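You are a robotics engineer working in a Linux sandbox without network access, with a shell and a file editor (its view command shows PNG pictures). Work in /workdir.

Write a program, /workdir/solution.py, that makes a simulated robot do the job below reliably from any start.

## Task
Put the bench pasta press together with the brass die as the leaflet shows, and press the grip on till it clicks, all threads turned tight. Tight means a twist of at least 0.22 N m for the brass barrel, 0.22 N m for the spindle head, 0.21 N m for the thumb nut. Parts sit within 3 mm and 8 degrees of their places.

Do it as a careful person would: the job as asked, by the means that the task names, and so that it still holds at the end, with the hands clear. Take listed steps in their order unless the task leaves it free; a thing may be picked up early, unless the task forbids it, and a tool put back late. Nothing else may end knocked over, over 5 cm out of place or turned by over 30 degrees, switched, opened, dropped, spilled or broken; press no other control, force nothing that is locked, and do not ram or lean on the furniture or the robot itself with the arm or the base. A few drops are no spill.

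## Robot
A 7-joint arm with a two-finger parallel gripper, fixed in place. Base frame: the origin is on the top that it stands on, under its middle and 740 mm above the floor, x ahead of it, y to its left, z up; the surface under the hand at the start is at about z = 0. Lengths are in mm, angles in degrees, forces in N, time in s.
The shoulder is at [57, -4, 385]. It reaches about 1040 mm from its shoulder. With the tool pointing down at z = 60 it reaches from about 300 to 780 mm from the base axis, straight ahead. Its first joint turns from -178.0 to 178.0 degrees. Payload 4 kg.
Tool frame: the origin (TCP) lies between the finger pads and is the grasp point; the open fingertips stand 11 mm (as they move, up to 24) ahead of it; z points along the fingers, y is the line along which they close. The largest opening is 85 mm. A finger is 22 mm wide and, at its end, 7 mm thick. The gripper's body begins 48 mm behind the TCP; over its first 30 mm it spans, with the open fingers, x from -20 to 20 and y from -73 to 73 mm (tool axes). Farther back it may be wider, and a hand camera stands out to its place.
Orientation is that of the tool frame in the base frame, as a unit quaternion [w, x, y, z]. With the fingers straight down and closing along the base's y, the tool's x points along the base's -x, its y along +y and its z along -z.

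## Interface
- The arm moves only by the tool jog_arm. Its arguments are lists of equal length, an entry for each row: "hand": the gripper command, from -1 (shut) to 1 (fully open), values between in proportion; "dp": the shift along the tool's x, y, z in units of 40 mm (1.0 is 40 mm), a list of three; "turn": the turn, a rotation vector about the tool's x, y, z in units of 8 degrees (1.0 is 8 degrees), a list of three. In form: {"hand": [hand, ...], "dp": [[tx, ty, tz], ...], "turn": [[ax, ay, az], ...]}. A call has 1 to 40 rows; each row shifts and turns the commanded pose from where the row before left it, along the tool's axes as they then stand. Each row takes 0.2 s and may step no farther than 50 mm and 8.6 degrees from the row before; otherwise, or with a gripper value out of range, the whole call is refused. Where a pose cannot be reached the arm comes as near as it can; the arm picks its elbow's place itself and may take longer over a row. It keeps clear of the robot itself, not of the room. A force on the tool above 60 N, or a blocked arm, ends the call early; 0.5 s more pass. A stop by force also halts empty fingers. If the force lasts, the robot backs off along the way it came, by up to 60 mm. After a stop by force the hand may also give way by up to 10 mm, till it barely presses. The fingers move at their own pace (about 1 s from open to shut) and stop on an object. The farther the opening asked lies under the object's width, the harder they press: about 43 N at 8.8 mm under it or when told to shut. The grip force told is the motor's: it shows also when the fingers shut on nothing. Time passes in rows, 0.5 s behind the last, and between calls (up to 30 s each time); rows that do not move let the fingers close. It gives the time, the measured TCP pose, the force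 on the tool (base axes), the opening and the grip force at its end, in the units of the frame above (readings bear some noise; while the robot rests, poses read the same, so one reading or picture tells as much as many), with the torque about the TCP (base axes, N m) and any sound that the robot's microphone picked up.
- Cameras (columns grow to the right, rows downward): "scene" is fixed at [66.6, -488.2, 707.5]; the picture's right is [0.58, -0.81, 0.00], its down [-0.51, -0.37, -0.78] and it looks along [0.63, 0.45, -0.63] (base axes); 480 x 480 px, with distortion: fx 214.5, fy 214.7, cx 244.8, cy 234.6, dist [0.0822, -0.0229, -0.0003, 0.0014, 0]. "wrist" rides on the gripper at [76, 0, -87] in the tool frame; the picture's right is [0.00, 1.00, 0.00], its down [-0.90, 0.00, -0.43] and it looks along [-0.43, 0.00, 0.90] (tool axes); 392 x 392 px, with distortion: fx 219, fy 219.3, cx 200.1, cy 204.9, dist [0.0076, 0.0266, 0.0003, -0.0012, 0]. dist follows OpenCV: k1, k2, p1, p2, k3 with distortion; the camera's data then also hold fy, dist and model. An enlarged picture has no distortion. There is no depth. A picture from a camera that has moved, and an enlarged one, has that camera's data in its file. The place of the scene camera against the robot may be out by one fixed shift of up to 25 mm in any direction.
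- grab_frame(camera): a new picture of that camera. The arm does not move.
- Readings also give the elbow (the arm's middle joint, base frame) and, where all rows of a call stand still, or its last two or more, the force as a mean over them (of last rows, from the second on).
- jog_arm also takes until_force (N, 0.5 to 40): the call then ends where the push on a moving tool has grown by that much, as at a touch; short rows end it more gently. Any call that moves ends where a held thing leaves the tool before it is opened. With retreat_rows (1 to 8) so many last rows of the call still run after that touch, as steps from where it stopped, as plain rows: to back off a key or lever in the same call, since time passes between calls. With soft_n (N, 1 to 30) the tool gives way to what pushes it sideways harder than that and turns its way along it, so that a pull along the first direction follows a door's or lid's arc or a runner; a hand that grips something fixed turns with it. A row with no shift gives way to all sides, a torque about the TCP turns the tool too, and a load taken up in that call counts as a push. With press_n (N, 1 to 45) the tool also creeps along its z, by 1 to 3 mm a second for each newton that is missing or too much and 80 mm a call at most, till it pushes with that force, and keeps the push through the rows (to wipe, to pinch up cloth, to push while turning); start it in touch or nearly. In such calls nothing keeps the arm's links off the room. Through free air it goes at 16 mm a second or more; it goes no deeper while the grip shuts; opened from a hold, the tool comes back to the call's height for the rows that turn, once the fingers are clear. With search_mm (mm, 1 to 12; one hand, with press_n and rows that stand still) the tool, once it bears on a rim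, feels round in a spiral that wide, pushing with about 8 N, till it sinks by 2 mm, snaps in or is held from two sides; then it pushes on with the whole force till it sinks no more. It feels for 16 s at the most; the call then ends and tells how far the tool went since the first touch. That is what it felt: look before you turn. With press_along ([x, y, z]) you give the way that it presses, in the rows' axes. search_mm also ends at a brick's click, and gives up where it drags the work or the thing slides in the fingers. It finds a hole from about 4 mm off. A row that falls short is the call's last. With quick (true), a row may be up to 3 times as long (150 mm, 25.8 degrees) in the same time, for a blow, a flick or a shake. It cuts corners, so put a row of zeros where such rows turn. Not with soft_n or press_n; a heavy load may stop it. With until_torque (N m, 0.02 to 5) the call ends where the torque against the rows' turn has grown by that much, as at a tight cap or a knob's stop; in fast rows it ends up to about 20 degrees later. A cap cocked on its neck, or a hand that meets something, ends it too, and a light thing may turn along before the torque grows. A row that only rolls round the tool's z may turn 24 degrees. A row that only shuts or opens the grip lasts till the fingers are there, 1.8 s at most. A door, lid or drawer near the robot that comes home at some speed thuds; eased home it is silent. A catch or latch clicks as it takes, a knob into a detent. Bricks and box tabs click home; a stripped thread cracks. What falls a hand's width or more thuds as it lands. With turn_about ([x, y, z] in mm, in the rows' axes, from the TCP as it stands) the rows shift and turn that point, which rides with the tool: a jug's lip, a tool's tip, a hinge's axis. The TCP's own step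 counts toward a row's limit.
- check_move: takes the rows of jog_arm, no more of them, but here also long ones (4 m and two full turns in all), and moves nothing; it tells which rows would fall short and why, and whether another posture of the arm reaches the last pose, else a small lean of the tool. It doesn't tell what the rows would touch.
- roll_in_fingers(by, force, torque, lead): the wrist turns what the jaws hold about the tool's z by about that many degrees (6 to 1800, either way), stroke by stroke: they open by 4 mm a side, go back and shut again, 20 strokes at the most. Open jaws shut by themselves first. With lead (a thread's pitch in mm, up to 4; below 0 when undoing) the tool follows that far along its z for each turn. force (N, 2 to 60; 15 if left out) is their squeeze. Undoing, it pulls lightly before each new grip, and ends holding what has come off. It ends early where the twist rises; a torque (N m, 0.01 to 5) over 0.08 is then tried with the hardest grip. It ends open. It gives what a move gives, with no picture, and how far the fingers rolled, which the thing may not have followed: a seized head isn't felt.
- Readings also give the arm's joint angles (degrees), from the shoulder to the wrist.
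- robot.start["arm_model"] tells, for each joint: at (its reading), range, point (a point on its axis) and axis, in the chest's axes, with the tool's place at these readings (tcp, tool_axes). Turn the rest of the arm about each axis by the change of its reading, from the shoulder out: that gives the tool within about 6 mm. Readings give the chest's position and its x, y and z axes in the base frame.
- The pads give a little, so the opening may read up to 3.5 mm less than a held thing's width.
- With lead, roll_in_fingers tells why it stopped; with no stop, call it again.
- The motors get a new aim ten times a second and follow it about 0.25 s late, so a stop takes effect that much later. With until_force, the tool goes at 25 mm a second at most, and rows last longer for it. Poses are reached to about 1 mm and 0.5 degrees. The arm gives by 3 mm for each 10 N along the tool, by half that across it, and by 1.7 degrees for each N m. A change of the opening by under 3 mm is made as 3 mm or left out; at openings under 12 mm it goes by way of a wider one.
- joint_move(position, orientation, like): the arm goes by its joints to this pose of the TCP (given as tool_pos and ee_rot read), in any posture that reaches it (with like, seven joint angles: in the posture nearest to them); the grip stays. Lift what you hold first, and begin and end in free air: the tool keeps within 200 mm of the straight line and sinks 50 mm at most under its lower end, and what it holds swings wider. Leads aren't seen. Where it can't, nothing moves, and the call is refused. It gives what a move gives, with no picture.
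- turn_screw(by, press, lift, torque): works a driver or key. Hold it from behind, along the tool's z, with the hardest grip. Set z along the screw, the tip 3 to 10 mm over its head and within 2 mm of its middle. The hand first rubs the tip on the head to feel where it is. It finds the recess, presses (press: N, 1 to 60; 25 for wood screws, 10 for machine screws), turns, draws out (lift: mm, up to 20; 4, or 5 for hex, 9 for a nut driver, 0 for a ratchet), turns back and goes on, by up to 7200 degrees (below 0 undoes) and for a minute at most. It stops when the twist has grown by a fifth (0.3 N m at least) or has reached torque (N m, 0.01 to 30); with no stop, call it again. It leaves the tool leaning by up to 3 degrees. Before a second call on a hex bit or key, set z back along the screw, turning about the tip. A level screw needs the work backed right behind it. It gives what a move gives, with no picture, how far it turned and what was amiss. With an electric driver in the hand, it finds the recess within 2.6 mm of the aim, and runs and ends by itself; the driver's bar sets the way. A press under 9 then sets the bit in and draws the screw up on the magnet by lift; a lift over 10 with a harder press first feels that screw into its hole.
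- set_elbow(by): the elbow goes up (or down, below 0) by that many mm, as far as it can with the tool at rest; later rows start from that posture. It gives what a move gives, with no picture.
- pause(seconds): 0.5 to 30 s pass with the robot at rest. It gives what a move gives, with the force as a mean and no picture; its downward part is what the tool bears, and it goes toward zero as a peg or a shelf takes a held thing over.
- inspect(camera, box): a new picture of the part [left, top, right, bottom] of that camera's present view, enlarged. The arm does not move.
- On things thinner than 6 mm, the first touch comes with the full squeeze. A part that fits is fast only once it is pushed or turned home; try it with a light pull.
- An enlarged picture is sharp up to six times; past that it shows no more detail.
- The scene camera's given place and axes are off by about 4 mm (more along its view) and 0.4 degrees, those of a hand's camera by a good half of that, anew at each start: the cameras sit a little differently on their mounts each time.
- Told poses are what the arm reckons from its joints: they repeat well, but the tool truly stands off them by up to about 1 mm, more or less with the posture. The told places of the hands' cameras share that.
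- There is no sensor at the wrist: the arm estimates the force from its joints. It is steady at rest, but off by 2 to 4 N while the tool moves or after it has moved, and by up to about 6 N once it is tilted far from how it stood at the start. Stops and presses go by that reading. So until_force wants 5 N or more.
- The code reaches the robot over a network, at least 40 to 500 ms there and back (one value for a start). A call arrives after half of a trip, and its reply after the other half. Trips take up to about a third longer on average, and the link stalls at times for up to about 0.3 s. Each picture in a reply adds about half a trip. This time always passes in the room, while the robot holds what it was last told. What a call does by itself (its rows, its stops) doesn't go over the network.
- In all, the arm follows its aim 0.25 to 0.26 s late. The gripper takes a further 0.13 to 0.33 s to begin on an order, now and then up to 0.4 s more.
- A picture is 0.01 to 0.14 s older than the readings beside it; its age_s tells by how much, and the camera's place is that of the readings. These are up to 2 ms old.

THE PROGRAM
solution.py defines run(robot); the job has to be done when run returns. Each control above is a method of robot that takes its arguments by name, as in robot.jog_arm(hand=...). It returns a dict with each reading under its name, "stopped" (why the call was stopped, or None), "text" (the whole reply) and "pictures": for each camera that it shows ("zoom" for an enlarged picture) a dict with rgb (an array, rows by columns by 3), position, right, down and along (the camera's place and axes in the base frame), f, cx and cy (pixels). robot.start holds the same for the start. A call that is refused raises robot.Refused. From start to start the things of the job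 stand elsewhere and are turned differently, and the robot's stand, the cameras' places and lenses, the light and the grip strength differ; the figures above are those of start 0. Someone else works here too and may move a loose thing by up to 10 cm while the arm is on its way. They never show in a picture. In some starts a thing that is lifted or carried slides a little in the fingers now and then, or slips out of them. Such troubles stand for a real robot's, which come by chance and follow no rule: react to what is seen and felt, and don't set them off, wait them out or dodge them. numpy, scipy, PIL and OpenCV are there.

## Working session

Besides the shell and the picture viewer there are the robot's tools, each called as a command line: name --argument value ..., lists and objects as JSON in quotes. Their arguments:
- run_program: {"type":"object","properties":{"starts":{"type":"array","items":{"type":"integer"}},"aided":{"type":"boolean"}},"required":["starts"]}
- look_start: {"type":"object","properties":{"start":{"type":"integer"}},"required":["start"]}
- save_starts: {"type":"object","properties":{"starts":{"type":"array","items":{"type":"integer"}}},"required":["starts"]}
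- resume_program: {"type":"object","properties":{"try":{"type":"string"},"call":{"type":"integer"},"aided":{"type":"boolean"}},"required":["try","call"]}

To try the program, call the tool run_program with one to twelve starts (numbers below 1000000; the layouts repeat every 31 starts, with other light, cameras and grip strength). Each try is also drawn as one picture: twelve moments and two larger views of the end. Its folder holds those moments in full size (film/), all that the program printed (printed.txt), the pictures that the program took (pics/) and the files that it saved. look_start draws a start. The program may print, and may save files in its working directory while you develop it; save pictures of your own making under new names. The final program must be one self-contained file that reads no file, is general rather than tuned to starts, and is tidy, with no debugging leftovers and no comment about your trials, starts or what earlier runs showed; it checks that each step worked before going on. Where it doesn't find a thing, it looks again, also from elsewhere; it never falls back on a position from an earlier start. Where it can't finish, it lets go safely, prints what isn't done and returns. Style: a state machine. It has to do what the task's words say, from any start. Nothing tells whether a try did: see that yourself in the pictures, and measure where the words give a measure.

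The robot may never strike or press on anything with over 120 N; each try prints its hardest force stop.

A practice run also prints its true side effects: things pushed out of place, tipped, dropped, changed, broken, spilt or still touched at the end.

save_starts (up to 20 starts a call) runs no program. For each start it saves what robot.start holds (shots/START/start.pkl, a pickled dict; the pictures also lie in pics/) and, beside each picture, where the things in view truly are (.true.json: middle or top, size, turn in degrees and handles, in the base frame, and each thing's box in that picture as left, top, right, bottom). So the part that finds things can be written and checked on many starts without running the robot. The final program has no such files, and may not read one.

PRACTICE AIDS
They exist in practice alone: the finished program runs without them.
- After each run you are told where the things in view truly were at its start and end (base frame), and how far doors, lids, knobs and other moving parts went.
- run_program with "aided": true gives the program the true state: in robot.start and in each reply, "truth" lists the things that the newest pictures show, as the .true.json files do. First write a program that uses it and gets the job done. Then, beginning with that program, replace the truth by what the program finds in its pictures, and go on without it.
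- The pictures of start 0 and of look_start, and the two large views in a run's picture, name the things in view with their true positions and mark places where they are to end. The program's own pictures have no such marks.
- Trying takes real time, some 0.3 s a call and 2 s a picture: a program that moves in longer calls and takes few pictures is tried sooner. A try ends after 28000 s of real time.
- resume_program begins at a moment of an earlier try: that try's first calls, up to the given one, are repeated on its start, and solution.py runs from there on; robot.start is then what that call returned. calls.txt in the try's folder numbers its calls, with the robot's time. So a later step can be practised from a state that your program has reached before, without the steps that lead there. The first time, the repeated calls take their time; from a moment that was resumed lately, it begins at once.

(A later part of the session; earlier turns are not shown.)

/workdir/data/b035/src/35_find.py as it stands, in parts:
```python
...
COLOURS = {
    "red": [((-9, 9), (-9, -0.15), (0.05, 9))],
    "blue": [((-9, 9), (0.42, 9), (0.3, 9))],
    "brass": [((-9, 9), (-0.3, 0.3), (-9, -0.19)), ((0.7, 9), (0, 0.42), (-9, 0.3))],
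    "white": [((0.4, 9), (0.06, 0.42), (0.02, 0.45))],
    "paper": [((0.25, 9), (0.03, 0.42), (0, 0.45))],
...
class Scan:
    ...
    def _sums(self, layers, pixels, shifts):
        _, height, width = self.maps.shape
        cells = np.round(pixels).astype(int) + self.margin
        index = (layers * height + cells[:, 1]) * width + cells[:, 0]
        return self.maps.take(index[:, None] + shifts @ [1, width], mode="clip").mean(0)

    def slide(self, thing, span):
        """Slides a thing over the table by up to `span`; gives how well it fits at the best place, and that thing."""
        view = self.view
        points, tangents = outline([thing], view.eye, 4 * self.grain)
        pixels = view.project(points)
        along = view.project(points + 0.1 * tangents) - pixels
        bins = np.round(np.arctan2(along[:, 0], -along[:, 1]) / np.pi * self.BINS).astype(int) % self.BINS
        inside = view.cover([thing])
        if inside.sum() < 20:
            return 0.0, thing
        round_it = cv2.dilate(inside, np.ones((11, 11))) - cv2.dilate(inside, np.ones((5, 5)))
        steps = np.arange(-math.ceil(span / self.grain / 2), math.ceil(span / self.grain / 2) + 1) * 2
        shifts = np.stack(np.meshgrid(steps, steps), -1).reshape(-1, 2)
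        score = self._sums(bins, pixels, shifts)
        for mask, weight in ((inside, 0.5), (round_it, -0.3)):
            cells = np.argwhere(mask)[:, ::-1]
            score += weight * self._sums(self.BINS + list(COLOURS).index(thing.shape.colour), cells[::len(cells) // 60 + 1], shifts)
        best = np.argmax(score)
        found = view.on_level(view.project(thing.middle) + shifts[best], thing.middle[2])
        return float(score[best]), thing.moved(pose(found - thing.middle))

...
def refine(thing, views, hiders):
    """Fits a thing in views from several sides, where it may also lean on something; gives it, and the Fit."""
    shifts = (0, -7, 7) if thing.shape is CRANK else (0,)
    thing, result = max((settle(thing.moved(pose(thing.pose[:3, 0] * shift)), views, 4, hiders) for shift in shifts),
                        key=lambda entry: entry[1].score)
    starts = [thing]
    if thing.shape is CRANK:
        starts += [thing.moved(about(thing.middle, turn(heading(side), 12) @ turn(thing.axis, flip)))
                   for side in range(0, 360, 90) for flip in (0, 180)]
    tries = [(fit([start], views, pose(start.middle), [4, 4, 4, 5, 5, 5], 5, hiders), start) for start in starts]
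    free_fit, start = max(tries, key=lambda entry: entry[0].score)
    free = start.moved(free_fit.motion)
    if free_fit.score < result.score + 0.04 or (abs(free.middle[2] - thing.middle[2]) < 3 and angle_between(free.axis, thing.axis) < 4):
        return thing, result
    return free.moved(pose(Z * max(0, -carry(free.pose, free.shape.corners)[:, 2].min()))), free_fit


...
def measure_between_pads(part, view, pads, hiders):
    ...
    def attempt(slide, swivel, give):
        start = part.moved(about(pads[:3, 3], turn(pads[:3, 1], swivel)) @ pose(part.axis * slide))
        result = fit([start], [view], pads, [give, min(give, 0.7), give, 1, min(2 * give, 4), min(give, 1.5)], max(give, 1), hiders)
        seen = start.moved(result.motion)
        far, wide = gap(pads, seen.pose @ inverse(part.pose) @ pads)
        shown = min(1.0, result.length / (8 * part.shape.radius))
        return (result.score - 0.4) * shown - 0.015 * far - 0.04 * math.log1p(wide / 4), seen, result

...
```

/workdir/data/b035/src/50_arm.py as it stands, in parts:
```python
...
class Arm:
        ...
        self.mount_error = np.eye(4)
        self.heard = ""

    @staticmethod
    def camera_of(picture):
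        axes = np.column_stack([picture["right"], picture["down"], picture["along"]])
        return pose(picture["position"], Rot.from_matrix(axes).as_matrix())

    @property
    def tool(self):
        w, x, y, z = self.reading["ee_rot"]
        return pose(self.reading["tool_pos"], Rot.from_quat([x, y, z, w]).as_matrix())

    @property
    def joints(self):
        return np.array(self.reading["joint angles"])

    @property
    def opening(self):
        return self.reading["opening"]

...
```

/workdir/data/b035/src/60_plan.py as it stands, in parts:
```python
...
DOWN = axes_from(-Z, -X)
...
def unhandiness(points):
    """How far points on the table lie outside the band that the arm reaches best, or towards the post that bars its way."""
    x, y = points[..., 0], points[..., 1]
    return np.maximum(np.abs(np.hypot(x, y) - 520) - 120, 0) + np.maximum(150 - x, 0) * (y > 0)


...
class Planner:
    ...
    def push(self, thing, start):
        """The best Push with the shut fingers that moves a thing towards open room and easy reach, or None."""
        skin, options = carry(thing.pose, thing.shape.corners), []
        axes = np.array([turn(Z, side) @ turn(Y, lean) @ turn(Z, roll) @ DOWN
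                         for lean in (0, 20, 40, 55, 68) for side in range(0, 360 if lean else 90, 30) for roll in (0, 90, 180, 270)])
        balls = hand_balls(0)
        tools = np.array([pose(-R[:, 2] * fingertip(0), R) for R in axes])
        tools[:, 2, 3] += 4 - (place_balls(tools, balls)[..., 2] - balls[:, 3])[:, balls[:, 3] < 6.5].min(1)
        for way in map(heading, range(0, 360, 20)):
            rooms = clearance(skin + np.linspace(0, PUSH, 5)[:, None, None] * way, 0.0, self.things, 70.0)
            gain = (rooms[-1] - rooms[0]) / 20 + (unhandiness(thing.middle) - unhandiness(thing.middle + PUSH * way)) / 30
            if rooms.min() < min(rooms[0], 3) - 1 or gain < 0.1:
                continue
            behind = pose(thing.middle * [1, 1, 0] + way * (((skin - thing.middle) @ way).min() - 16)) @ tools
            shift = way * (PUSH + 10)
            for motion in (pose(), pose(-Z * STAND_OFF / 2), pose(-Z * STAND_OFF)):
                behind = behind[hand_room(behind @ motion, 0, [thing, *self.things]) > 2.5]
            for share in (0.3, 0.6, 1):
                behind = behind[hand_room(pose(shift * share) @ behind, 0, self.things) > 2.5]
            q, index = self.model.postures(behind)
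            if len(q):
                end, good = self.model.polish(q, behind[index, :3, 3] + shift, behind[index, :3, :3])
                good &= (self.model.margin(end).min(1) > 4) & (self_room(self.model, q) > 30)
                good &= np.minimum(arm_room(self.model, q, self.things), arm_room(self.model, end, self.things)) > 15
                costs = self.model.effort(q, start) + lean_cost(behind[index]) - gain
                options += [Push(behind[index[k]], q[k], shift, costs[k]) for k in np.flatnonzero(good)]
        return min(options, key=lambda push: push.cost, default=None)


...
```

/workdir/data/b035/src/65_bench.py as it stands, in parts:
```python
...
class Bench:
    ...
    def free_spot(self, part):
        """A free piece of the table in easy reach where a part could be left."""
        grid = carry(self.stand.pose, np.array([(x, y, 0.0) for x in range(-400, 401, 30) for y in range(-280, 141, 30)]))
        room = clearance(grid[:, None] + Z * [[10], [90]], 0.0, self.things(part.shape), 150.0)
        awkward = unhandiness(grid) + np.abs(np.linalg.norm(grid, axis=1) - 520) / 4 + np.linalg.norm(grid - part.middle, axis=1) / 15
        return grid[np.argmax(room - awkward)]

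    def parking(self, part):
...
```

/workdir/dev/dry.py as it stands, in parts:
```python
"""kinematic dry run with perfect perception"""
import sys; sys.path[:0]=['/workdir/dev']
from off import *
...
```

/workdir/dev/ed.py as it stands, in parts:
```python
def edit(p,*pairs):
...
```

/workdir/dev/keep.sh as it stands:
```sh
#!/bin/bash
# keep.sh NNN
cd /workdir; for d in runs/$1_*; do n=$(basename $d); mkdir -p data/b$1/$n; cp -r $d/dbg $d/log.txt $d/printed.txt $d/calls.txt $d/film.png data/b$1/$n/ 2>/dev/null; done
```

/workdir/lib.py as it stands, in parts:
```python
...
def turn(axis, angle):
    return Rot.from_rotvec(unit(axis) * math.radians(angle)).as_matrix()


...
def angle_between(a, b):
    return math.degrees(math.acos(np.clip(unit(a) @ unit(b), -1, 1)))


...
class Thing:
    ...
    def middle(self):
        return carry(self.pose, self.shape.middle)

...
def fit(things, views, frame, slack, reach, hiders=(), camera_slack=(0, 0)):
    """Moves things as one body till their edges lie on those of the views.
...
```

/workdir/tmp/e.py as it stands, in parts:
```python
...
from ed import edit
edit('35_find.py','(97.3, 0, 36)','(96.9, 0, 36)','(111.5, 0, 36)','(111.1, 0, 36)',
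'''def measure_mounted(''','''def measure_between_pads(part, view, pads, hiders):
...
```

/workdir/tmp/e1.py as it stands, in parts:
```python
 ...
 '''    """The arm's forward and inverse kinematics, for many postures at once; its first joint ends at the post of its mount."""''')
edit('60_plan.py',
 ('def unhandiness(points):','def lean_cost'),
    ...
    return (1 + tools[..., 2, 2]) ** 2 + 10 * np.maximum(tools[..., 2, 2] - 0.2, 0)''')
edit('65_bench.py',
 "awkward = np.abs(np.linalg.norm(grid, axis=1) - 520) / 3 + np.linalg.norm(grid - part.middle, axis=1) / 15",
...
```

```bash
cd /workdir; cat > dev/lint.py <<'E'
import ast,re,collections,builtins
src=open('/workdir/solution.py').read(); T=ast.parse(src)
loads=collections.Counter(); 
for n in ast.walk(T):
    if isinstance(n,ast.Name) and isinstance(n.ctx,ast.Load): loads[n.id]+=1
    if isinstance(n,ast.Attribute) and isinstance(n.ctx,ast.Load): loads[n.attr]+=1
defs=set()
for n in ast.walk(T):
    if isinstance(n,(ast.FunctionDef,ast.ClassDef)):
        defs.add(n.name)
        if not loads[n.name] and not n.name.startswith('__') and not loads[n.name.upper()]: print('unused def',n.name)
    if isinstance(n,ast.Attribute) and isinstance(n.ctx,ast.Store) and not loads[n.attr]: print('unused attr',n.attr)
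    if isinstance(n,ast.alias):
        defs.add(n.asname or n.name)
        if not loads[n.asname or n.name]: print('unused import',n.name)
    if isinstance(n,ast.Name) and isinstance(n.ctx,ast.Store): defs.add(n.id)
    if isinstance(n,ast.arg): defs.add(n.arg)
    if isinstance(n,ast.ExceptHandler) and n.name: defs.add(n.name)
for n in ast.walk(T):
    if isinstance(n,ast.Name) and isinstance(n.ctx,ast.Load) and n.id not in defs and not hasattr(builtins,n.id): print('undefined',n.id,n.lineno)
for n in T.body:
    for m in ([n] if not isinstance(n,ast.ClassDef) else n.body):
        if isinstance(m,(ast.Assign,ast.AnnAssign)):
            for t in ast.walk(m):
                if isinstance(t,ast.Name) and isinstance(t.ctx,ast.Store) and not loads[t.id]: print('unused const',t.id)
        if isinstance(m,ast.FunctionDef):
            L={x.id for x in ast.walk(m) if isinstance(x,ast.Name) and isinstance(x.ctx,ast.Load)}
            for x in ast.walk(m):
                if isinstance(x,ast.Name) and isinstance(x.ctx,ast.Store) and x.id not in L and x.id!='_': print('unused local',m.name,x.id)
                if isinstance(x,ast.arg) and x.arg not in L and x.arg!='self': print('unused arg',m.name,x.arg)
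for i,l in enumerate(src.split('\n'),1):
    if len(l)>130: print('long',i,l.strip()[:90])
    if l!=l.rstrip(): print('trailing',i)
print('blank runs',[src[:m.start()].count('\n') for m in re.finditer(r'\n{4,}',src)], 'prints',re.findall(r'print\(.{0,50}',src))
E
python dev/lint.py; sed -n 1000,1016p solution.py; sed -n 1180,1190p solution.py
```

```text
unused def force
long 585 score += weight * self._sums(self.BINS + list(COLOURS).index(thing.shape.colour), cells[::
long 651 if free_fit.score < result.score + 0.04 or (abs(free.middle[2] - thing.middle[2]) < 3 and 
long 721 result = fit([start], [view], pads, [give, min(give, 0.7), give, 1, min(2 * give, 4), min(
long 1428 for lean in (0, 20, 40, 55, 68) for side in range(0, 360 if lean else 90, 30) for roll in 
long 1559 awkward = unhandiness(grid) + np.abs(np.linalg.norm(grid, axis=1) - 520) / 4 + np.linalg.n
blank runs [] prints ['print("The press is together: its threads are tight and ', 'print(f"Not done: {\', \'.join(missing)}; {trouble}.")']
                return self.shortened(outs + stops[1:3] + ins[::-1])
        return None


# ---------------------------------------------------------------- the arm itself

class Setback(Exception):
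    """A step did not go as planned."""


class Refusal(Setback):
    """The robot would not take an order."""


class Arm:
    """Moves the robot, and takes pictures with the hand's camera."""

        shot = reply["pictures"]["zoom"]
        view = View(shot["rgb"], shot["f"], (shot["cx"] - 0.5, shot["cy"] - 0.5), self.camera_of(shot) @ self.mount_error)
        view.blocked = view.cover([fingers(self.tool, self.opening)], border=round(2 + shot["f"] / 150))
        return view


# ---------------------------------------------------------------- planning grasps

STAND_OFF = 55.0
LIFT = 30.0
PUSH = 55.0
```

```bash
cd /workdir; cat > tmp/e3.py <<'E'
import sys; sys.path[:0]=['/workdir/dev']
from ed import edit
edit('50_arm.py','''    @property
    def force(self):
        return np.array(self.reading["wrist_force"])

''','')
edit('35_find.py',
'''        for mask, weight in ((inside, 0.5), (round_it, -0.3)):
            cells = np.argwhere(mask)[:, ::-1]
            score += weight * self._sums(self.BINS + list(COLOURS).index(thing.shape.colour), cells[::len(cells) // 60 + 1], shifts)
''','''        layer = self.BINS + list(COLOURS).index(thing.shape.colour)
        for mask, weight in ((inside, 0.5), (round_it, -0.3)):
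            cells = np.argwhere(mask)[:, ::-1]
            score += weight * self._sums(layer, cells[::len(cells) // 60 + 1], shifts)
''',
'''    if free_fit.score < result.score + 0.04 or (abs(free.middle[2] - thing.middle[2]) < 3 and angle_between(free.axis, thing.axis) < 4):
''','''    alike = abs(free.middle[2] - thing.middle[2]) < 3 and angle_between(free.axis, thing.axis) < 4
    if alike or free_fit.score < result.score + 0.04:
''',
'''        result = fit([start], [view], pads, [give, min(give, 0.7), give, 1, min(2 * give, 4), min(give, 1.5)], max(give, 1), hiders)
''','''        slack = [give, min(give, 0.7), give, 1, min(2 * give, 4), min(give, 1.5)]
        result = fit([start], [view], pads, slack, max(give, 1), hiders)
''')
edit('60_plan.py',
'''        axes = np.array([turn(Z, side) @ turn(Y, lean) @ turn(Z, roll) @ DOWN
                         for lean in (0, 20, 40, 55, 68) for side in range(0, 360 if lean else 90, 30) for roll in (0, 90, 180, 270)])
''','''        axes = np.array([turn(Z, side) @ turn(Y, lean) @ turn(Z, roll) @ DOWN for lean in (0, 20, 40, 55, 68)
                         for side in range(0, 360 if lean else 90, 30) for roll in range(0, 360, 90)])
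''')
edit('65_bench.py',
'''        awkward = unhandiness(grid) + np.abs(np.linalg.norm(grid, axis=1) - 520) / 4 + np.linalg.norm(grid - part.middle, axis=1) / 15
        return grid[np.argmax(room - awkward)]
''','''        awkward = unhandiness(grid) + np.abs(np.linalg.norm(grid, axis=1) - BEST_REACH) / 4
        return grid[np.argmax(room - awkward - np.linalg.norm(grid - part.middle, axis=1) / 15)]
''')
edit('60_plan.py',"PUSH = 55.0\n","PUSH = 55.0\nBEST_REACH = 520.0\n","np.hypot(x, y) - 520","np.hypot(x, y) - BEST_REACH")
E
python tmp/e3.py; dev/build.sh final; python dev/lint.py; dev/build.sh; export OMP_NUM_THREADS=1; timeout 100 python dev/dry.py all 0 | head -2;  mkdir -p data/b036; cp -r src data/b036/src
```

```text
blank runs [] prints ['print("The press is together: its threads are tight and ', 'print(f"Not done: {\', \'.join(missing)}; {trouble}.")']
0 True [M2.0/10/10] [M5.2/15/100] [M2.5/40/40] [M5.1/18/100] [M1.8/0/0] [M1.6/0/0] [M2.4/6/80] 26
2 True [M1.9/10/10] [M2.1/27/70] [M2.6/10/10] [M2.1/51/60] [M2.5/15/15] [M1.6/0/0] [M2.3/6/80] 22Traceback (most recent call last):
  File "/workdir/dev/dry.py", line 78, in <module>
    t=time.time(); j=world(k); ok=j.go(); builtins.print(k,ok,short(),round(time.time()-t),flush=True)
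                                          ~~~~~~~~~~~~~~^^^^^^^^^^^^^^^^^^^^^^^^^^^^^^^^^^^^^^^^^^^^^^
BrokenPipeError: [Errno 32] Broken pipe
Exception ignored on flushing sys.stdout:
BrokenPipeError: [Errno 32] Broken pipe
```

run_program --starts '[126,129,130,131,133,134,135,136,137,139,140,142]'

```text
start 126: the program ran to its end; ended at 1069 s after 356 calls; force stops 0; side effects: none; picture: runs/036_start126/film.png
truly, at the start (base frame, mm): brass die middle [250.0, 256.0, 9.0], turned 158.0 degrees; piston middle [87.0, 347.0, 21.0], turned 13.0 degrees; crank arm middle [643.0, 146.0, 26.0], turned 145.0 degrees; brass barrel middle [510.0, 308.0, 33.0], turned 147.0 degrees; spindle head middle [477.0, 105.0, 19.0], turned -86.0 degrees; thumb nut middle [674.0, 281.0, 10.0], turned 123.0 degrees; wooden grip middle [613.0, 420.0, 13.0], turned 147.0 degrees; leaflet middle [336.0, 533.0, 133.0], turned 7.0 degrees; blue die middle [120.0, 160.0, 9.0], turned 0.0 degrees
truly, at the end (base frame, mm): crank arm middle [425.0, 272.0, 258.0], turned 32.0 degrees; brass barrel middle [390.0, 250.0, 138.0], turned -46.0 degrees; spindle head middle [390.0, 250.0, 220.0], turned 122.0 degrees; thumb nut middle [390.0, 250.0, 264.0], turned -170.0 degrees; wooden grip middle [464.0, 297.0, 280.0], turned 121.0 degrees; leaflet middle [336.0, 533.0, 133.0], turned 7.0 degrees
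The press is together: its threads are tight and the grip has clicked on.

start 129: the program ran to its end; ended at 1090 s after 374 calls; force stops 0; side effects: none; picture: runs/036_start129/film.png
truly, at the start (base frame, mm): brass die middle [167.0, 306.0, 9.0], turned -32.0 degrees; piston middle [339.0, 240.0, 21.0], turned 122.0 degrees; crank arm middle [602.0, 118.0, 14.0], turned 36.0 degrees; brass barrel middle [79.0, 508.0, 33.0], turned -111.0 degrees; spindle head middle [789.0, 307.0, 19.0], turned -1.0 degrees; thumb nut middle [457.0, 260.0, 10.0], turned 121.0 degrees; wooden grip middle [533.0, 338.0, 13.0], turned 85.0 degrees; crank rest middle [592.0, 215.0, 6.0], turned 0.0 degrees
truly, at the end (base frame, mm): crank arm middle [427.0, 279.0, 258.0], turned -30.0 degrees; brass barrel middle [390.0, 300.0, 138.0], turned -45.0 degrees; spindle head middle [390.0, 300.0, 220.0], turned 61.0 degrees; thumb nut middle [390.0, 300.0, 264.0], turned 114.0 degrees; wooden grip middle [466.0, 257.0, 280.0], turned 166.0 degrees; crank rest middle [592.0, 215.0, 6.0], turned 0.0 degrees
The press is together: its threads are tight and the grip has clicked on.

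start 130: the program ran to its end; ended at 1152 s after 415 calls; force stops 0; side effects: none; picture: runs/036_start130/film.png
truly, at the start (base frame, mm): brass die middle [2.0, 450.0, 9.0], turned -167.0 degrees; piston middle [145.0, 318.0, 21.0], turned -116.0 degrees; crank arm middle [649.0, 218.0, 14.0], turned -106.0 degrees; brass barrel middle [228.0, 281.0, 33.0], turned -90.0 degrees; spindle head middle [738.0, 168.0, 19.0], turned -129.0 degrees; thumb nut middle [749.0, 401.0, 10.0], turned 82.0 degrees; wooden grip middle [459.0, 354.0, 13.0], turned -62.0 degrees; leaflet middle [390.0, 599.0, 133.0], turned 4.0 degrees; crank rest middle [569.0, 259.0, 6.0], turned 18.0 degrees
truly, at the end (base frame, mm): crank arm middle [376.0, 321.0, 258.0], turned 30.0 degrees; brass barrel middle [340.0, 300.0, 138.0], turned -79.0 degrees; spindle head middle [340.0, 300.0, 220.0], turned 121.0 degrees; thumb nut middle [340.0, 300.0, 264.0], turned 24.0 degrees; wooden grip middle [416.0, 344.0, 280.0], turned -59.0 degrees; leaflet middle [390.0, 599.0, 133.0], turned 4.0 degrees
The press is together: its threads are tight and the grip has clicked on.

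start 131: the program ran to its end; ended at 1077 s after 377 calls; force stops 0; side effects: none; picture: runs/036_start131/film.png
truly, at the start (base frame, mm): brass die middle [748.0, 319.0, 9.0], turned -180.0 degrees; piston middle [638.0, 104.0, 21.0], turned -51.0 degrees; crank arm middle [458.0, -37.0, 14.0], turned -72.0 degrees; brass barrel middle [710.0, 197.0, 33.0], turned 36.0 degrees; spindle head middle [483.0, 244.0, 19.0], turned 113.0 degrees; thumb nut middle [234.0, 105.0, 10.0], turned 26.0 degrees; wooden grip middle [402.0, -166.0, 13.0], turned -151.0 degrees; blue die middle [629.0, 332.0, 9.0], turned -135.0 degrees
truly, at the end (base frame, mm): crank arm middle [468.0, 54.0, 258.0], turned -145.0 degrees; brass barrel middle [502.0, 78.0, 138.0], turned 120.0 degrees; spindle head middle [502.0, 78.0, 220.0], turned -55.0 degrees; thumb nut middle [502.0, 78.0, 264.0], turned 45.0 degrees; wooden grip middle [430.0, 28.0, 280.0], turned -91.0 degrees; crank rest middle [369.0, -72.0, 6.0], turned -119.0 degrees
602 227 TAKE the crank arm has been moved
The press is together: its threads are tight and the grip has clicked on.

start 133: the program ran to its end; ended at 1164 s after 406 calls; force stops 0; side effects: none; picture: runs/036_start133/film.png
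truly, at the start (base frame, mm): brass die middle [254.0, 367.0, 9.0], turned 159.0 degrees; piston middle [244.0, 197.0, 21.0], turned -134.0 degrees; crank arm middle [647.0, 315.0, 23.0], turned 172.0 degrees; brass barrel middle [358.0, 39.0, 33.0], turned 120.0 degrees; spindle head middle [487.0, 254.0, 19.0], turned -174.0 degrees; thumb nut middle [350.0, 258.0, 10.0], turned 49.0 degrees; wooden grip middle [753.0, 279.0, 13.0], turned 140.0 degrees; blue die middle [120.0, 210.0, 9.0], turned 0.0 degrees; leaflet middle [489.0, 555.0, 133.0], turned -11.0 degrees
truly, at the end (base frame, mm): crank arm middle [431.0, 307.0, 258.0], turned 9.0 degrees; brass barrel middle [390.0, 300.0, 138.0], turned 144.0 degrees; spindle head middle [390.0, 300.0, 220.0], turned -80.0 degrees; thumb nut middle [390.0, 300.0, 264.0], turned 57.0 degrees; wooden grip middle [477.0, 315.0, 280.0], turned 109.0 degrees; leaflet middle [489.0, 555.0, 133.0], turned -11.0 degrees; crank rest middle [602.0, 299.0, 6.0], turned -38.0 degrees
89 43 TAKE the fingers did not get hold of the brass die
The press is together: its threads are tight and the grip has clicked on.

start 134: the program ran to its end; ended at 1430 s after 517 calls; force stops 0; side effects: bp other die was pushed out of place; picture: runs/036_start134/film.png
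truly, at the start (base frame, mm): brass die middle [38.0, 371.0, 9.0], turned -16.0 degrees; piston middle [383.0, 233.0, 21.0], turned -15.0 degrees; crank arm middle [727.0, 143.0, 14.0], turned -77.0 degrees; brass barrel middle [162.0, 311.0, 33.0], turned 25.0 degrees; spindle head middle [473.0, 252.0, 19.0], turned -118.0 degrees; thumb nut middle [620.0, 159.0, 10.0], turned -179.0 degrees; wooden grip middle [524.0, 389.0, 13.0], turned 98.0 degrees; leaflet middle [320.0, 562.0, 133.0], turned 6.0 degrees; blue die middle [120.0, 210.0, 9.0], turned 0.0 degrees
truly, at the end (base frame, mm): crank arm middle [431.0, 291.0, 258.0], turned -13.0 degrees; brass barrel middle [390.0, 300.0, 138.0], turned 171.0 degrees; spindle head middle [390.0, 300.0, 220.0], turned -102.0 degrees; thumb nut middle [390.0, 300.0, 264.0], turned 178.0 degrees; wooden grip middle [476.0, 281.0, 280.0], turned 121.0 degrees; crank rest middle [592.0, 215.0, 6.0], turned 0.0 degrees
109 45 MOUNT the arm was stopped on its way: the held thing left the tool; the commanded pose is now the measured one
202 99 MOUNT the arm was stopped on its way: the held thing left the tool; the commanded pose is now the measured one
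292 138 MOUNT the arm was stopped on its way: the held thing left the tool; the commanded pose is now the measured one
362 173 MOUNT the arm was stopped on its way: the held thing left the tool; the commanded pose is now the measured one
The press is together: its threads are tight and the grip has clicked on.

start 135: the program ran to its end; ended at 1113 s after 432 calls; force stops 0; side effects: none; picture: runs/036_start135/film.png
truly, at the start (base frame, mm): brass die middle [296.0, -185.0, 9.0], turned 104.0 degrees; piston middle [387.0, -187.0, 21.0], turned 160.0 degrees; crank arm middle [70.0, -409.0, 14.0], turned -25.0 degrees; brass barrel middle [281.0, -79.0, 33.0], turned -9.0 degrees; spindle head middle [136.0, -284.0, 19.0], turned -70.0 degrees; thumb nut middle [220.0, -425.0, 10.0], turned 127.0 degrees; wooden grip middle [318.0, -540.0, 13.0], turned -98.0 degrees; crank rest middle [165.0, -542.0, 6.0], turned -90.0 degrees
truly, at the end (base frame, mm): crank arm middle [258.0, -381.0, 258.0], turned -80.0 degrees; brass barrel middle [250.0, -340.0, 138.0], turned -135.0 degrees; spindle head middle [250.0, -340.0, 220.0], turned -169.0 degrees; thumb nut middle [250.0, -340.0, 264.0], turned 149.0 degrees; wooden grip middle [266.0, -426.0, 280.0], turned -150.0 degrees; crank rest middle [165.0, -542.0, 6.0], turned -90.0 degrees
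The press is together: its threads are tight and the grip has clicked on.

start 136: the program ran to its end; ended at 1410 s after 554 calls; force stops 0; side effects: none; picture: runs/036_start136/film.png
truly, at the start (base frame, mm): brass die middle [608.0, 339.0, 9.0], turned -7.0 degrees; piston middle [789.0, 383.0, 21.0], turned 60.0 degrees; crank arm middle [394.0, -158.0, 14.0], turned -57.0 degrees; brass barrel middle [700.0, 259.0, 33.0], turned 57.0 degrees; spindle head middle [453.0, -20.0, 19.0], turned 75.0 degrees; thumb nut middle [607.0, 201.0, 10.0], turned -77.0 degrees; wooden grip middle [421.0, 269.0, 13.0], turned 75.0 degrees; crank rest middle [370.0, 66.0, 6.0], turned -135.0 degrees; leaflet middle [822.0, 63.0, 133.0], turned -125.0 degrees
truly, at the end (base frame, mm): crank arm middle [537.0, 128.0, 258.0], turned -150.0 degrees; brass barrel middle [573.0, 148.0, 138.0], turned 14.0 degrees; spindle head middle [573.0, 148.0, 220.0], turned -60.0 degrees; thumb nut middle [573.0, 148.0, 264.0], turned -57.0 degrees; wooden grip middle [497.0, 105.0, 280.0], turned 120.0 degrees; crank rest middle [370.0, 66.0, 6.0], turned -135.0 degrees
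128 74 TAKE the brass barrel has left the fingers
194 109 TAKE the brass barrel has left the fingers
259 145 TAKE the brass barrel has left the fingers
370 209 MOUNT the arm was stopped on its way: the held thing left the tool; the commanded pose is now the measured one
The press is together: its threads are tight and the grip has clicked on.

start 137: the program ran to its end; ended at 1118 s after 428 calls; force stops 0; side effects: none; picture: runs/036_start137/film.png
truly, at the start (base frame, mm): brass die middle [340.0, 154.0, 9.0], turned 4.0 degrees; piston middle [220.0, 204.0, 21.0], turned 0.0 degrees; crank arm middle [624.0, 235.0, 14.0], turned 166.0 degrees; brass barrel middle [317.0, 6.0, 33.0], turned 68.0 degrees; spindle head middle [679.0, 358.0, 19.0], turned -154.0 degrees; thumb nut middle [499.0, 161.0, 10.0], turned 174.0 degrees; wooden grip middle [761.0, 161.0, 13.0], turned 89.0 degrees; leaflet middle [394.0, 507.0, 133.0], turned 2.0 degrees
truly, at the end (base frame, mm): crank arm middle [429.0, 215.0, 258.0], turned 21.0 degrees; brass barrel middle [390.0, 200.0, 138.0], turned 118.0 degrees; spindle head middle [390.0, 200.0, 220.0], turned 112.0 degrees; thumb nut middle [390.0, 200.0, 264.0], turned 174.0 degrees; wooden grip middle [472.0, 232.0, 280.0], turned 110.0 degrees; leaflet middle [394.0, 507.0, 133.0], turned 2.0 degrees
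634 246 TAKE the crank arm has been moved
The press is together: its threads are tight and the grip has clicked on.

start 139: the program ran to its end; ended at 1075 s after 365 calls; force stops 0; side effects: none; picture: runs/036_start139/film.png
truly, at the start (base frame, mm): brass die middle [304.0, 312.0, 9.0], turned -45.0 degrees; piston middle [18.0, 436.0, 21.0], turned -11.0 degrees; crank arm middle [333.0, 185.0, 14.0], turned -172.0 degrees; brass barrel middle [171.0, 398.0, 33.0], turned 144.0 degrees; spindle head middle [536.0, 290.0, 19.0], turned -59.0 degrees; thumb nut middle [610.0, 129.0, 10.0], turned 171.0 degrees; wooden grip middle [702.0, 331.0, 13.0], turned -154.0 degrees; crank rest middle [592.0, 215.0, 6.0], turned 0.0 degrees
truly, at the end (base frame, mm): crank arm middle [431.0, 308.0, 258.0], turned 11.0 degrees; brass barrel middle [390.0, 300.0, 138.0], turned -45.0 degrees; spindle head middle [390.0, 300.0, 220.0], turned 12.0 degrees; thumb nut middle [390.0, 300.0, 264.0], turned -174.0 degrees; wooden grip middle [476.0, 318.0, 280.0], turned -76.0 degrees; crank rest middle [592.0, 215.0, 6.0], turned 0.0 degrees
The press is together: its threads are tight and the grip has clicked on.

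start 140: the program ran to its end; ended at 1274 s after 508 calls; force stops 0; side effects: none; picture: runs/036_start140/film.png
truly, at the start (base frame, mm): brass die middle [303.0, 49.0, 9.0], turned 124.0 degrees; piston middle [193.0, 328.0, 21.0], turned -47.0 degrees; crank arm middle [480.0, 175.0, 14.0], turned 107.0 degrees; brass barrel middle [257.0, 174.0, 33.0], turned -12.0 degrees; spindle head middle [659.0, 260.0, 19.0], turned 5.0 degrees; thumb nut middle [650.0, -33.0, 10.0], turned -155.0 degrees; wooden grip middle [484.0, 350.0, 13.0], turned 71.0 degrees; crank rest middle [592.0, 115.0, 6.0], turned 0.0 degrees
truly, at the end (base frame, mm): crank arm middle [420.0, 229.0, 258.0], turned 44.0 degrees; brass barrel middle [390.0, 200.0, 138.0], turned 135.0 degrees; spindle head middle [390.0, 200.0, 220.0], turned 45.0 degrees; thumb nut middle [390.0, 200.0, 264.0], turned 143.0 degrees; wooden grip middle [453.0, 261.0, 280.0], turned 155.0 degrees; leaflet middle [333.0, 510.0, 133.0], turned 2.0 degrees
414 181 MOUNT the arm was stopped on its way: the held thing left the tool; the commanded pose is now the measured one
769 314 MOUNT the arm was stopped on its way: the held thing left the tool; the commanded pose is now the measured one
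The press is together: its threads are tight and the grip has clicked on.

start 142: the program ran to its end; ended at 1139 s after 389 calls; force stops 0; side effects: none; picture: runs/036_start142/film.png
truly, at the start (base frame, mm): brass die middle [393.0, 311.0, 9.0], turned 27.0 degrees; piston middle [682.0, 38.0, 21.0], turned -1.0 degrees; crank arm middle [538.0, 35.0, 14.0], turned -88.0 degrees; brass barrel middle [575.0, 176.0, 33.0], turned -175.0 degrees; spindle head middle [503.0, 331.0, 19.0], turned 124.0 degrees; thumb nut middle [359.0, 210.0, 10.0], turned -56.0 degrees; wooden grip middle [174.0, 380.0, 13.0], turned 56.0 degrees; crank rest middle [258.0, 235.0, 6.0], turned -180.0 degrees
truly, at the end (base frame, mm): crank arm middle [418.0, 144.0, 258.0], turned -172.0 degrees; brass barrel middle [460.0, 150.0, 138.0], turned 135.0 degrees; spindle head middle [460.0, 150.0, 220.0], turned 99.0 degrees; thumb nut middle [460.0, 150.0, 264.0], turned -96.0 degrees; wooden grip middle [373.0, 138.0, 280.0], turned -62.0 degrees; crank rest middle [258.0, 235.0, 6.0], turned -180.0 degrees
352 138 TAKE the fingers did not get hold of the piston
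The press is together: its threads are tight and the grip has clicked on.
```

```bash
cd /workdir; dev/keep.sh 036; grep -v '^>>' data/b036/036_start134/log.txt | cut -c1-200 | grep -v 'REFUSED\|^rest?' | sed -n '1,/===== FASTEN 2/p' | grep -v '^spot [0-9]* [a-z]' | head -130
```

```text
===== FIND_STAND 0 t 0.0 call 0
===== CALIBRATE 0 t 0.0 call 2
cal 12 stand score 0.67 len 8022 [-1.3  2.4 -5.7] [389.9 299.6   0. ]
===== SURVEY 0 t 37.8 call 12
leaflet 14 leaflet score 0.0 len 0 [321.5 541.4 133.9]
spot 16 [381.7 230.5  15. ] ('piston', array([382.3, 232.5,  21. ]), 0.76, 192)
spot 17 [502.7 257.8  15. ] ('spindle head', array([472.8, 251.5,  19.2]), 0.61, 233)
spot 18 [176.4 322.6  15. ] ('brass barrel', array([161.7, 310.4,  33. ]), 0.78, 340)
spot 19 [ 37.7 368.8  15. ] ('brass die', array([ 37. , 370.3,   9. ]), 0.9, 213)
spot 20 [718.1 166.4  15. ] None
spot 21 [621.3 159.   15. ] ('thumb nut', array([620.3, 159. ,   9.5]), 0.91, 91)
spot 22 [133.4 216.6  15. ] ('blue die', array([119.8, 208.9,   9. ]), 0.72, 105)
spot 23 [525.1 388.1  15. ] ('wooden grip', array([523.8, 388.5,  12.8]), 0.86, 97)
spot 28 [718.6 161.3  15. ] ('crank arm', array([727., 143.,  14.]), 0.88, 294)
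spot 29 [333.4 321.7  15. ] None
===== LOCATE 0 t 72.4 call 29
spot 32 [ 37.2 371.2  15. ] ('brass die', array([ 37.8, 371. ,   9. ]), 0.73, 133)
refine 34 brass die score 0.85 len 829 [ 37.7 371.    9. ] 0
refine 36 brass die score 0.85 len 829 [ 37.7 371.    9. ] 0
===== TAKE 0 t 88.4 call 36
plan MOUNT 2.1 w 53 open 75.0 lean 0 pitch 0 [ 0.   0.  25.7] 1.4 0.0
confirm 39 brass die score 0.9 len 413 [ 0.2 -0.   0.1] [ 0.2 -0.1  0. ] 0.9
held 44 brass die score 1.0 len 296 ([1.0, 1.0, 1.0, 1.0, 1.0], 5) [0.6 0.4] [ 38.1 370.6  69.8]
===== MOUNT 0 t 106.4 call 44
SETBACK the arm was stopped on its way: the held thing left the tool; the commanded pose is now the measured one
===== RECOVER 0 t 108.8 call 45
===== SURVEY 0 t 113.6 call 47
spot 50 [ 75.2 377.4  15. ] ('brass die', array([ 75.4, 375.4,   9. ]), 0.72, 105)
spot 51 [191.9 322.6  15. ] ('brass barrel', array([161.6, 310.8,  33. ]), 0.8, 345)
spot 52 [130.3 213.5  15. ] ('blue die', array([120.5, 209.1,   9. ]), 0.77, 112)
===== LOCATE 0 t 117.7 call 52
spot 58 [191.5 316.6  15. ] ('brass barrel', array([162.1, 310.8,  33. ]), 0.8, 310)
spot 59 [ 74.5 377.1  15. ] ('brass die', array([ 75.7, 375.5,   9. ]), 0.58, 72)
spot 60 [-45.8 401.5  15. ] None
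refine 62 brass die score 0.87 len 828 [ 75.8 375.5   9. ] 0
refine 64 brass die score 0.87 len 828 [ 75.8 375.5   9. ] 0
===== TAKE 0 t 135.6 call 64
plan MOUNT 1.8 w 53 open 75.0 lean 10 pitch 10 [ 0.1  0.5 25.6] 1.4 0.0
confirm 67 brass die score 0.94 len 417 [0.1 0.1 0.4] [ 0.  -0.2  0. ] 0.95
held 72 brass die score 0.98 len 246 ([0.98, 0.98, 0.98, 0.98, 0.98], 5) [0.6 0.5] [ 75.5 375.3  70.5]
===== MOUNT 0 t 151.1 call 72
held 75 brass die score 0.99 len 244 ([0.99, 0.99, 0.99, 0.99, 0.99], 5) [0.7 0. ] [389.6 299.2 111.6]
stack 75 stand score 0.72 len 636 [ 0.2  0.3 -0. ]
off 0.8 0.2
depth 1.2048540901386957
held 78 brass die score 0.99 len 247 ([0.99, 0.99, 0.99, 0.99, 0.99], 5) [0.7 0.1] [390.6 299.5  96.3]
===== CHECK 1 t 164.3 call 80
check 82 brass die score 0.91 len 416 [ 0.7 -0.1 -0.2] 0.5 -0.0
===== LOCATE 1 t 166.9 call 82
spot 85 [186.3 321.5  15. ] ('brass barrel', array([161.6, 310.9,  33. ]), 0.86, 265)
spot 86 [130.6 197.5  15. ] ('blue die', array([120.1, 209.1,   9. ]), 0.78, 120)
refine 88 brass barrel score 0.84 len 1136 [161.6 310.9  33. ] 97
refine 90 brass barrel score 0.84 len 1136 [161.6 310.9  33. ] 97
===== TAKE 1 t 176.8 call 90
plan MOUNT 2.0 w 54.8 open 76.8 lean 27 pitch 70 [ 7.3  0.  47.2] 0.8 0.0
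confirm 93 brass barrel score 0.81 len 921 [-0.6 -0.2 -0.2] [-0.5 -0.2  0. ] 0.78
held 98 brass barrel score 0.71 len 623 ([0.68, 0.71, 0.71, 0.71, 0.57], 5) [0.8 0.2] [118.  289.9 109.3]
===== MOUNT 1 t 193.1 call 98
SETBACK the arm was stopped on its way: the held thing left the tool; the commanded pose is now the measured one
===== RECOVER 1 t 202.1 call 99
===== CHECK 1 t 206.9 call 101
check 104 brass die score 0.9 len 406 [ 0.9 -0.1 -0.1] 0.3 -0.0
===== SURVEY 1 t 211.9 call 104
spot 107 [273.  397.6  15. ] ('brass barrel', array([276.4, 416. ,  33. ]), 0.77, 361)
spot 108 [501.3 257.5  15. ] ('spindle head', array([472.9, 251.5,  19.2]), 0.61, 238)
spot 109 [381.9 231.2  15. ] ('piston', array([382.4, 232.4,  21. ]), 0.76, 189)
spot 110 [715.7 173.8  15. ] None
spot 111 [620.1 159.3  15. ] ('thumb nut', array([620.3, 158.9,   9.5]), 0.91, 91)
spot 112 [133.2 218.5  15. ] ('blue die', array([119.9, 208.8,   9. ]), 0.71, 103)
spot 113 [523.6 390.6  15. ] ('wooden grip', array([523.9, 388.4,  12.8]), 0.8, 86)
spot 118 [723.  145.2  15. ] ('crank arm', array([727., 143.,  14.]), 0.88, 294)
spot 119 [333.7 318.9  15. ] None
===== LOCATE 1 t 246.3 call 119
spot 122 [275.2 398.4  15. ] ('brass barrel', array([277. , 416.1,  33. ]), 0.83, 377)
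spot 123 [339.5 315.8  15. ] None
refine 125 brass barrel score 0.78 len 1698 [277.  416.1  33. ] 97
refine 127 brass barrel score 0.78 len 1698 [277.  416.1  33. ] 97
===== TAKE 1 t 260.1 call 127
plan MOUNT 2.7 w 54.8 open 76.8 lean 17 pitch 80 [ 7.7 -0.  43.4] 0.8 0.0
confirm 131 brass barrel score 0.76 len 955 [ 0.1  0.3 -0.5] [0.1 0.3 0. ] 0.76
held 136 brass barrel score 0.78 len 708 ([0.78, 0.77, 0.77, 0.5, 0.77], 5) [0.4 0.4] [280.  337.8 101.1]
===== MOUNT 1 t 286.9 call 136
SETBACK the arm was stopped on its way: the held thing left the tool; the commanded pose is now the measured one
===== RECOVER 1 t 291.7 call 138
===== CHECK 1 t 296.2 call 140
check 142 brass die score 0.82 len 413 [ 0.8 -0.  -0.1] 0.3 -0.0
===== SURVEY 1 t 300.3 call 142
spot 145 [138.9 394.3  15. ] ('brass barrel', array([147. , 416.8,  33. ]), 0.74, 326)
spot 146 [502.3 256.2  15. ] ('spindle head', array([472.7, 251.5,  19.2]), 0.61, 233)
spot 147 [380.4 231.5  15. ] ('piston', array([382.1, 232.4,  21. ]), 0.76, 190)
spot 148 [715.5 174.2  15. ] None
spot 149 [620.2 159.8  15. ] ('thumb nut', array([620.1, 158.9,   9.5]), 0.91, 90)
spot 150 [131.3 219.2  15. ] ('blue die', array([119.5, 208.9,   9. ]), 0.72, 106)
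spot 151 [524.9 388.8  15. ] ('wooden grip', array([523.7, 388.5,  12.8]), 0.86, 98)
spot 156 [720.7 150.9  15. ] ('crank arm', array([726.8, 142.9,  14. ]), 0.9, 297)
===== LOCATE 1 t 323.8 call 156
spot 159 [144.7 399.5  15. ] ('brass barrel', array([147.8, 417.1,  33. ]), 0.82, 369)
refine 161 brass barrel score 0.8 len 1659 [147.6 417.1  33. ] 97
refine 163 brass barrel score 0.8 len 1659 [147.6 417.1  33. ] 97
===== TAKE 1 t 335.9 call 163
plan MOUNT 2.7 w 54.8 open 76.8 lean 17 pitch 80 [ 7.7 -0.  43.4] 0.8 0.0
confirm 167 brass barrel score 0.8 len 945 [-0.1  0.3 -0.1] [-0.1  0.3  0. ] 0.81
held 172 brass barrel score 0.83 len 725 ([0.82, 0.83, 0.83, 0.42, 0.83], 5) [0.6 0.2] [148.  338.3 101.4]
===== MOUNT 1 t 356.5 call 172
SETBACK the arm was stopped on its way: the held thing left the tool; the commanded pose is now the measured one
===== RECOVER 1 t 362.4 call 173
===== CHECK 1 t 367.1 call 175
check 177 brass die score 0.82 len 410 [ 0.6 -0.1 -0.3] 0.3 -0.0
===== SURVEY 1 t 370.9 call 177
spot 180 [382.6 230.7  15. ] ('piston', array([382.4, 232.6,  21. ]), 0.77, 193)
spot 181 [502.1 256.8  15. ] ('spindle head', array([472.9, 251.6,  19.2]), 0.62, 244)
spot 182 [135.3 304.7  15. ] ('brass barrel', array([119.6, 287.8,  33. ]), 0.82, 441)
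spot 183 [714.8 178.8  15. ] None
spot 184 [620.8 160.   15. ] ('thumb nut', array([620.4, 159.1,   9.5]), 0.91, 92)
spot 185 [524.5 389.8  15. ] ('wooden grip', array([523.7, 388.7,  12.8]), 0.75, 74)
spot 190 [722.  147.2  15. ] ('crank arm', array([726.6, 143.4,  14. ]), 0.88, 283)
===== LOCATE 1 t 400.4 call 190
spot 193 [138.1 300.6  15. ] ('brass barrel', array([120. , 288.3,  33. ]), 0.81, 404)
spot 194 [235.  270.8  15. ] None
spot 195 [207.8 235.3  15. ] None
refine 197 brass barrel score 0.84 len 2170 [120.  288.4  33. ] 97
refine 199 brass barrel score 0.84 len 2170 [120.  288.4  33. ] 97
===== TAKE 1 t 412.7 call 199
plan MOUNT 2.9 w 54.8 open 76.8 lean 23 pitch 80 [ 7.4  2.  43.4] 0.8 0.0
confirm 204 brass barrel score 0.82 len 931 [ 0.5  0.2 -0.5] [-0.1  0.1 -0. ] 0.77
held 209 brass barrel score 0.68 len 547 ([0.68, 0.68, 0.68, 0.66, 0.54], 5) [0.5 0.2] [162.7 309.9 108. ]
===== MOUNT 1 t 435.4 call 209
held 213 brass barrel score 0.76 len 477 ([0.75, 0.76, 0.59, 0.27, 0.43], 5) [0.5 0.3] [390.5 299.5 122.9]
stack 213 brass die score 0.35 len 57 [ 0.9 -0.8 -0. ]
off 1.2 0.2
```

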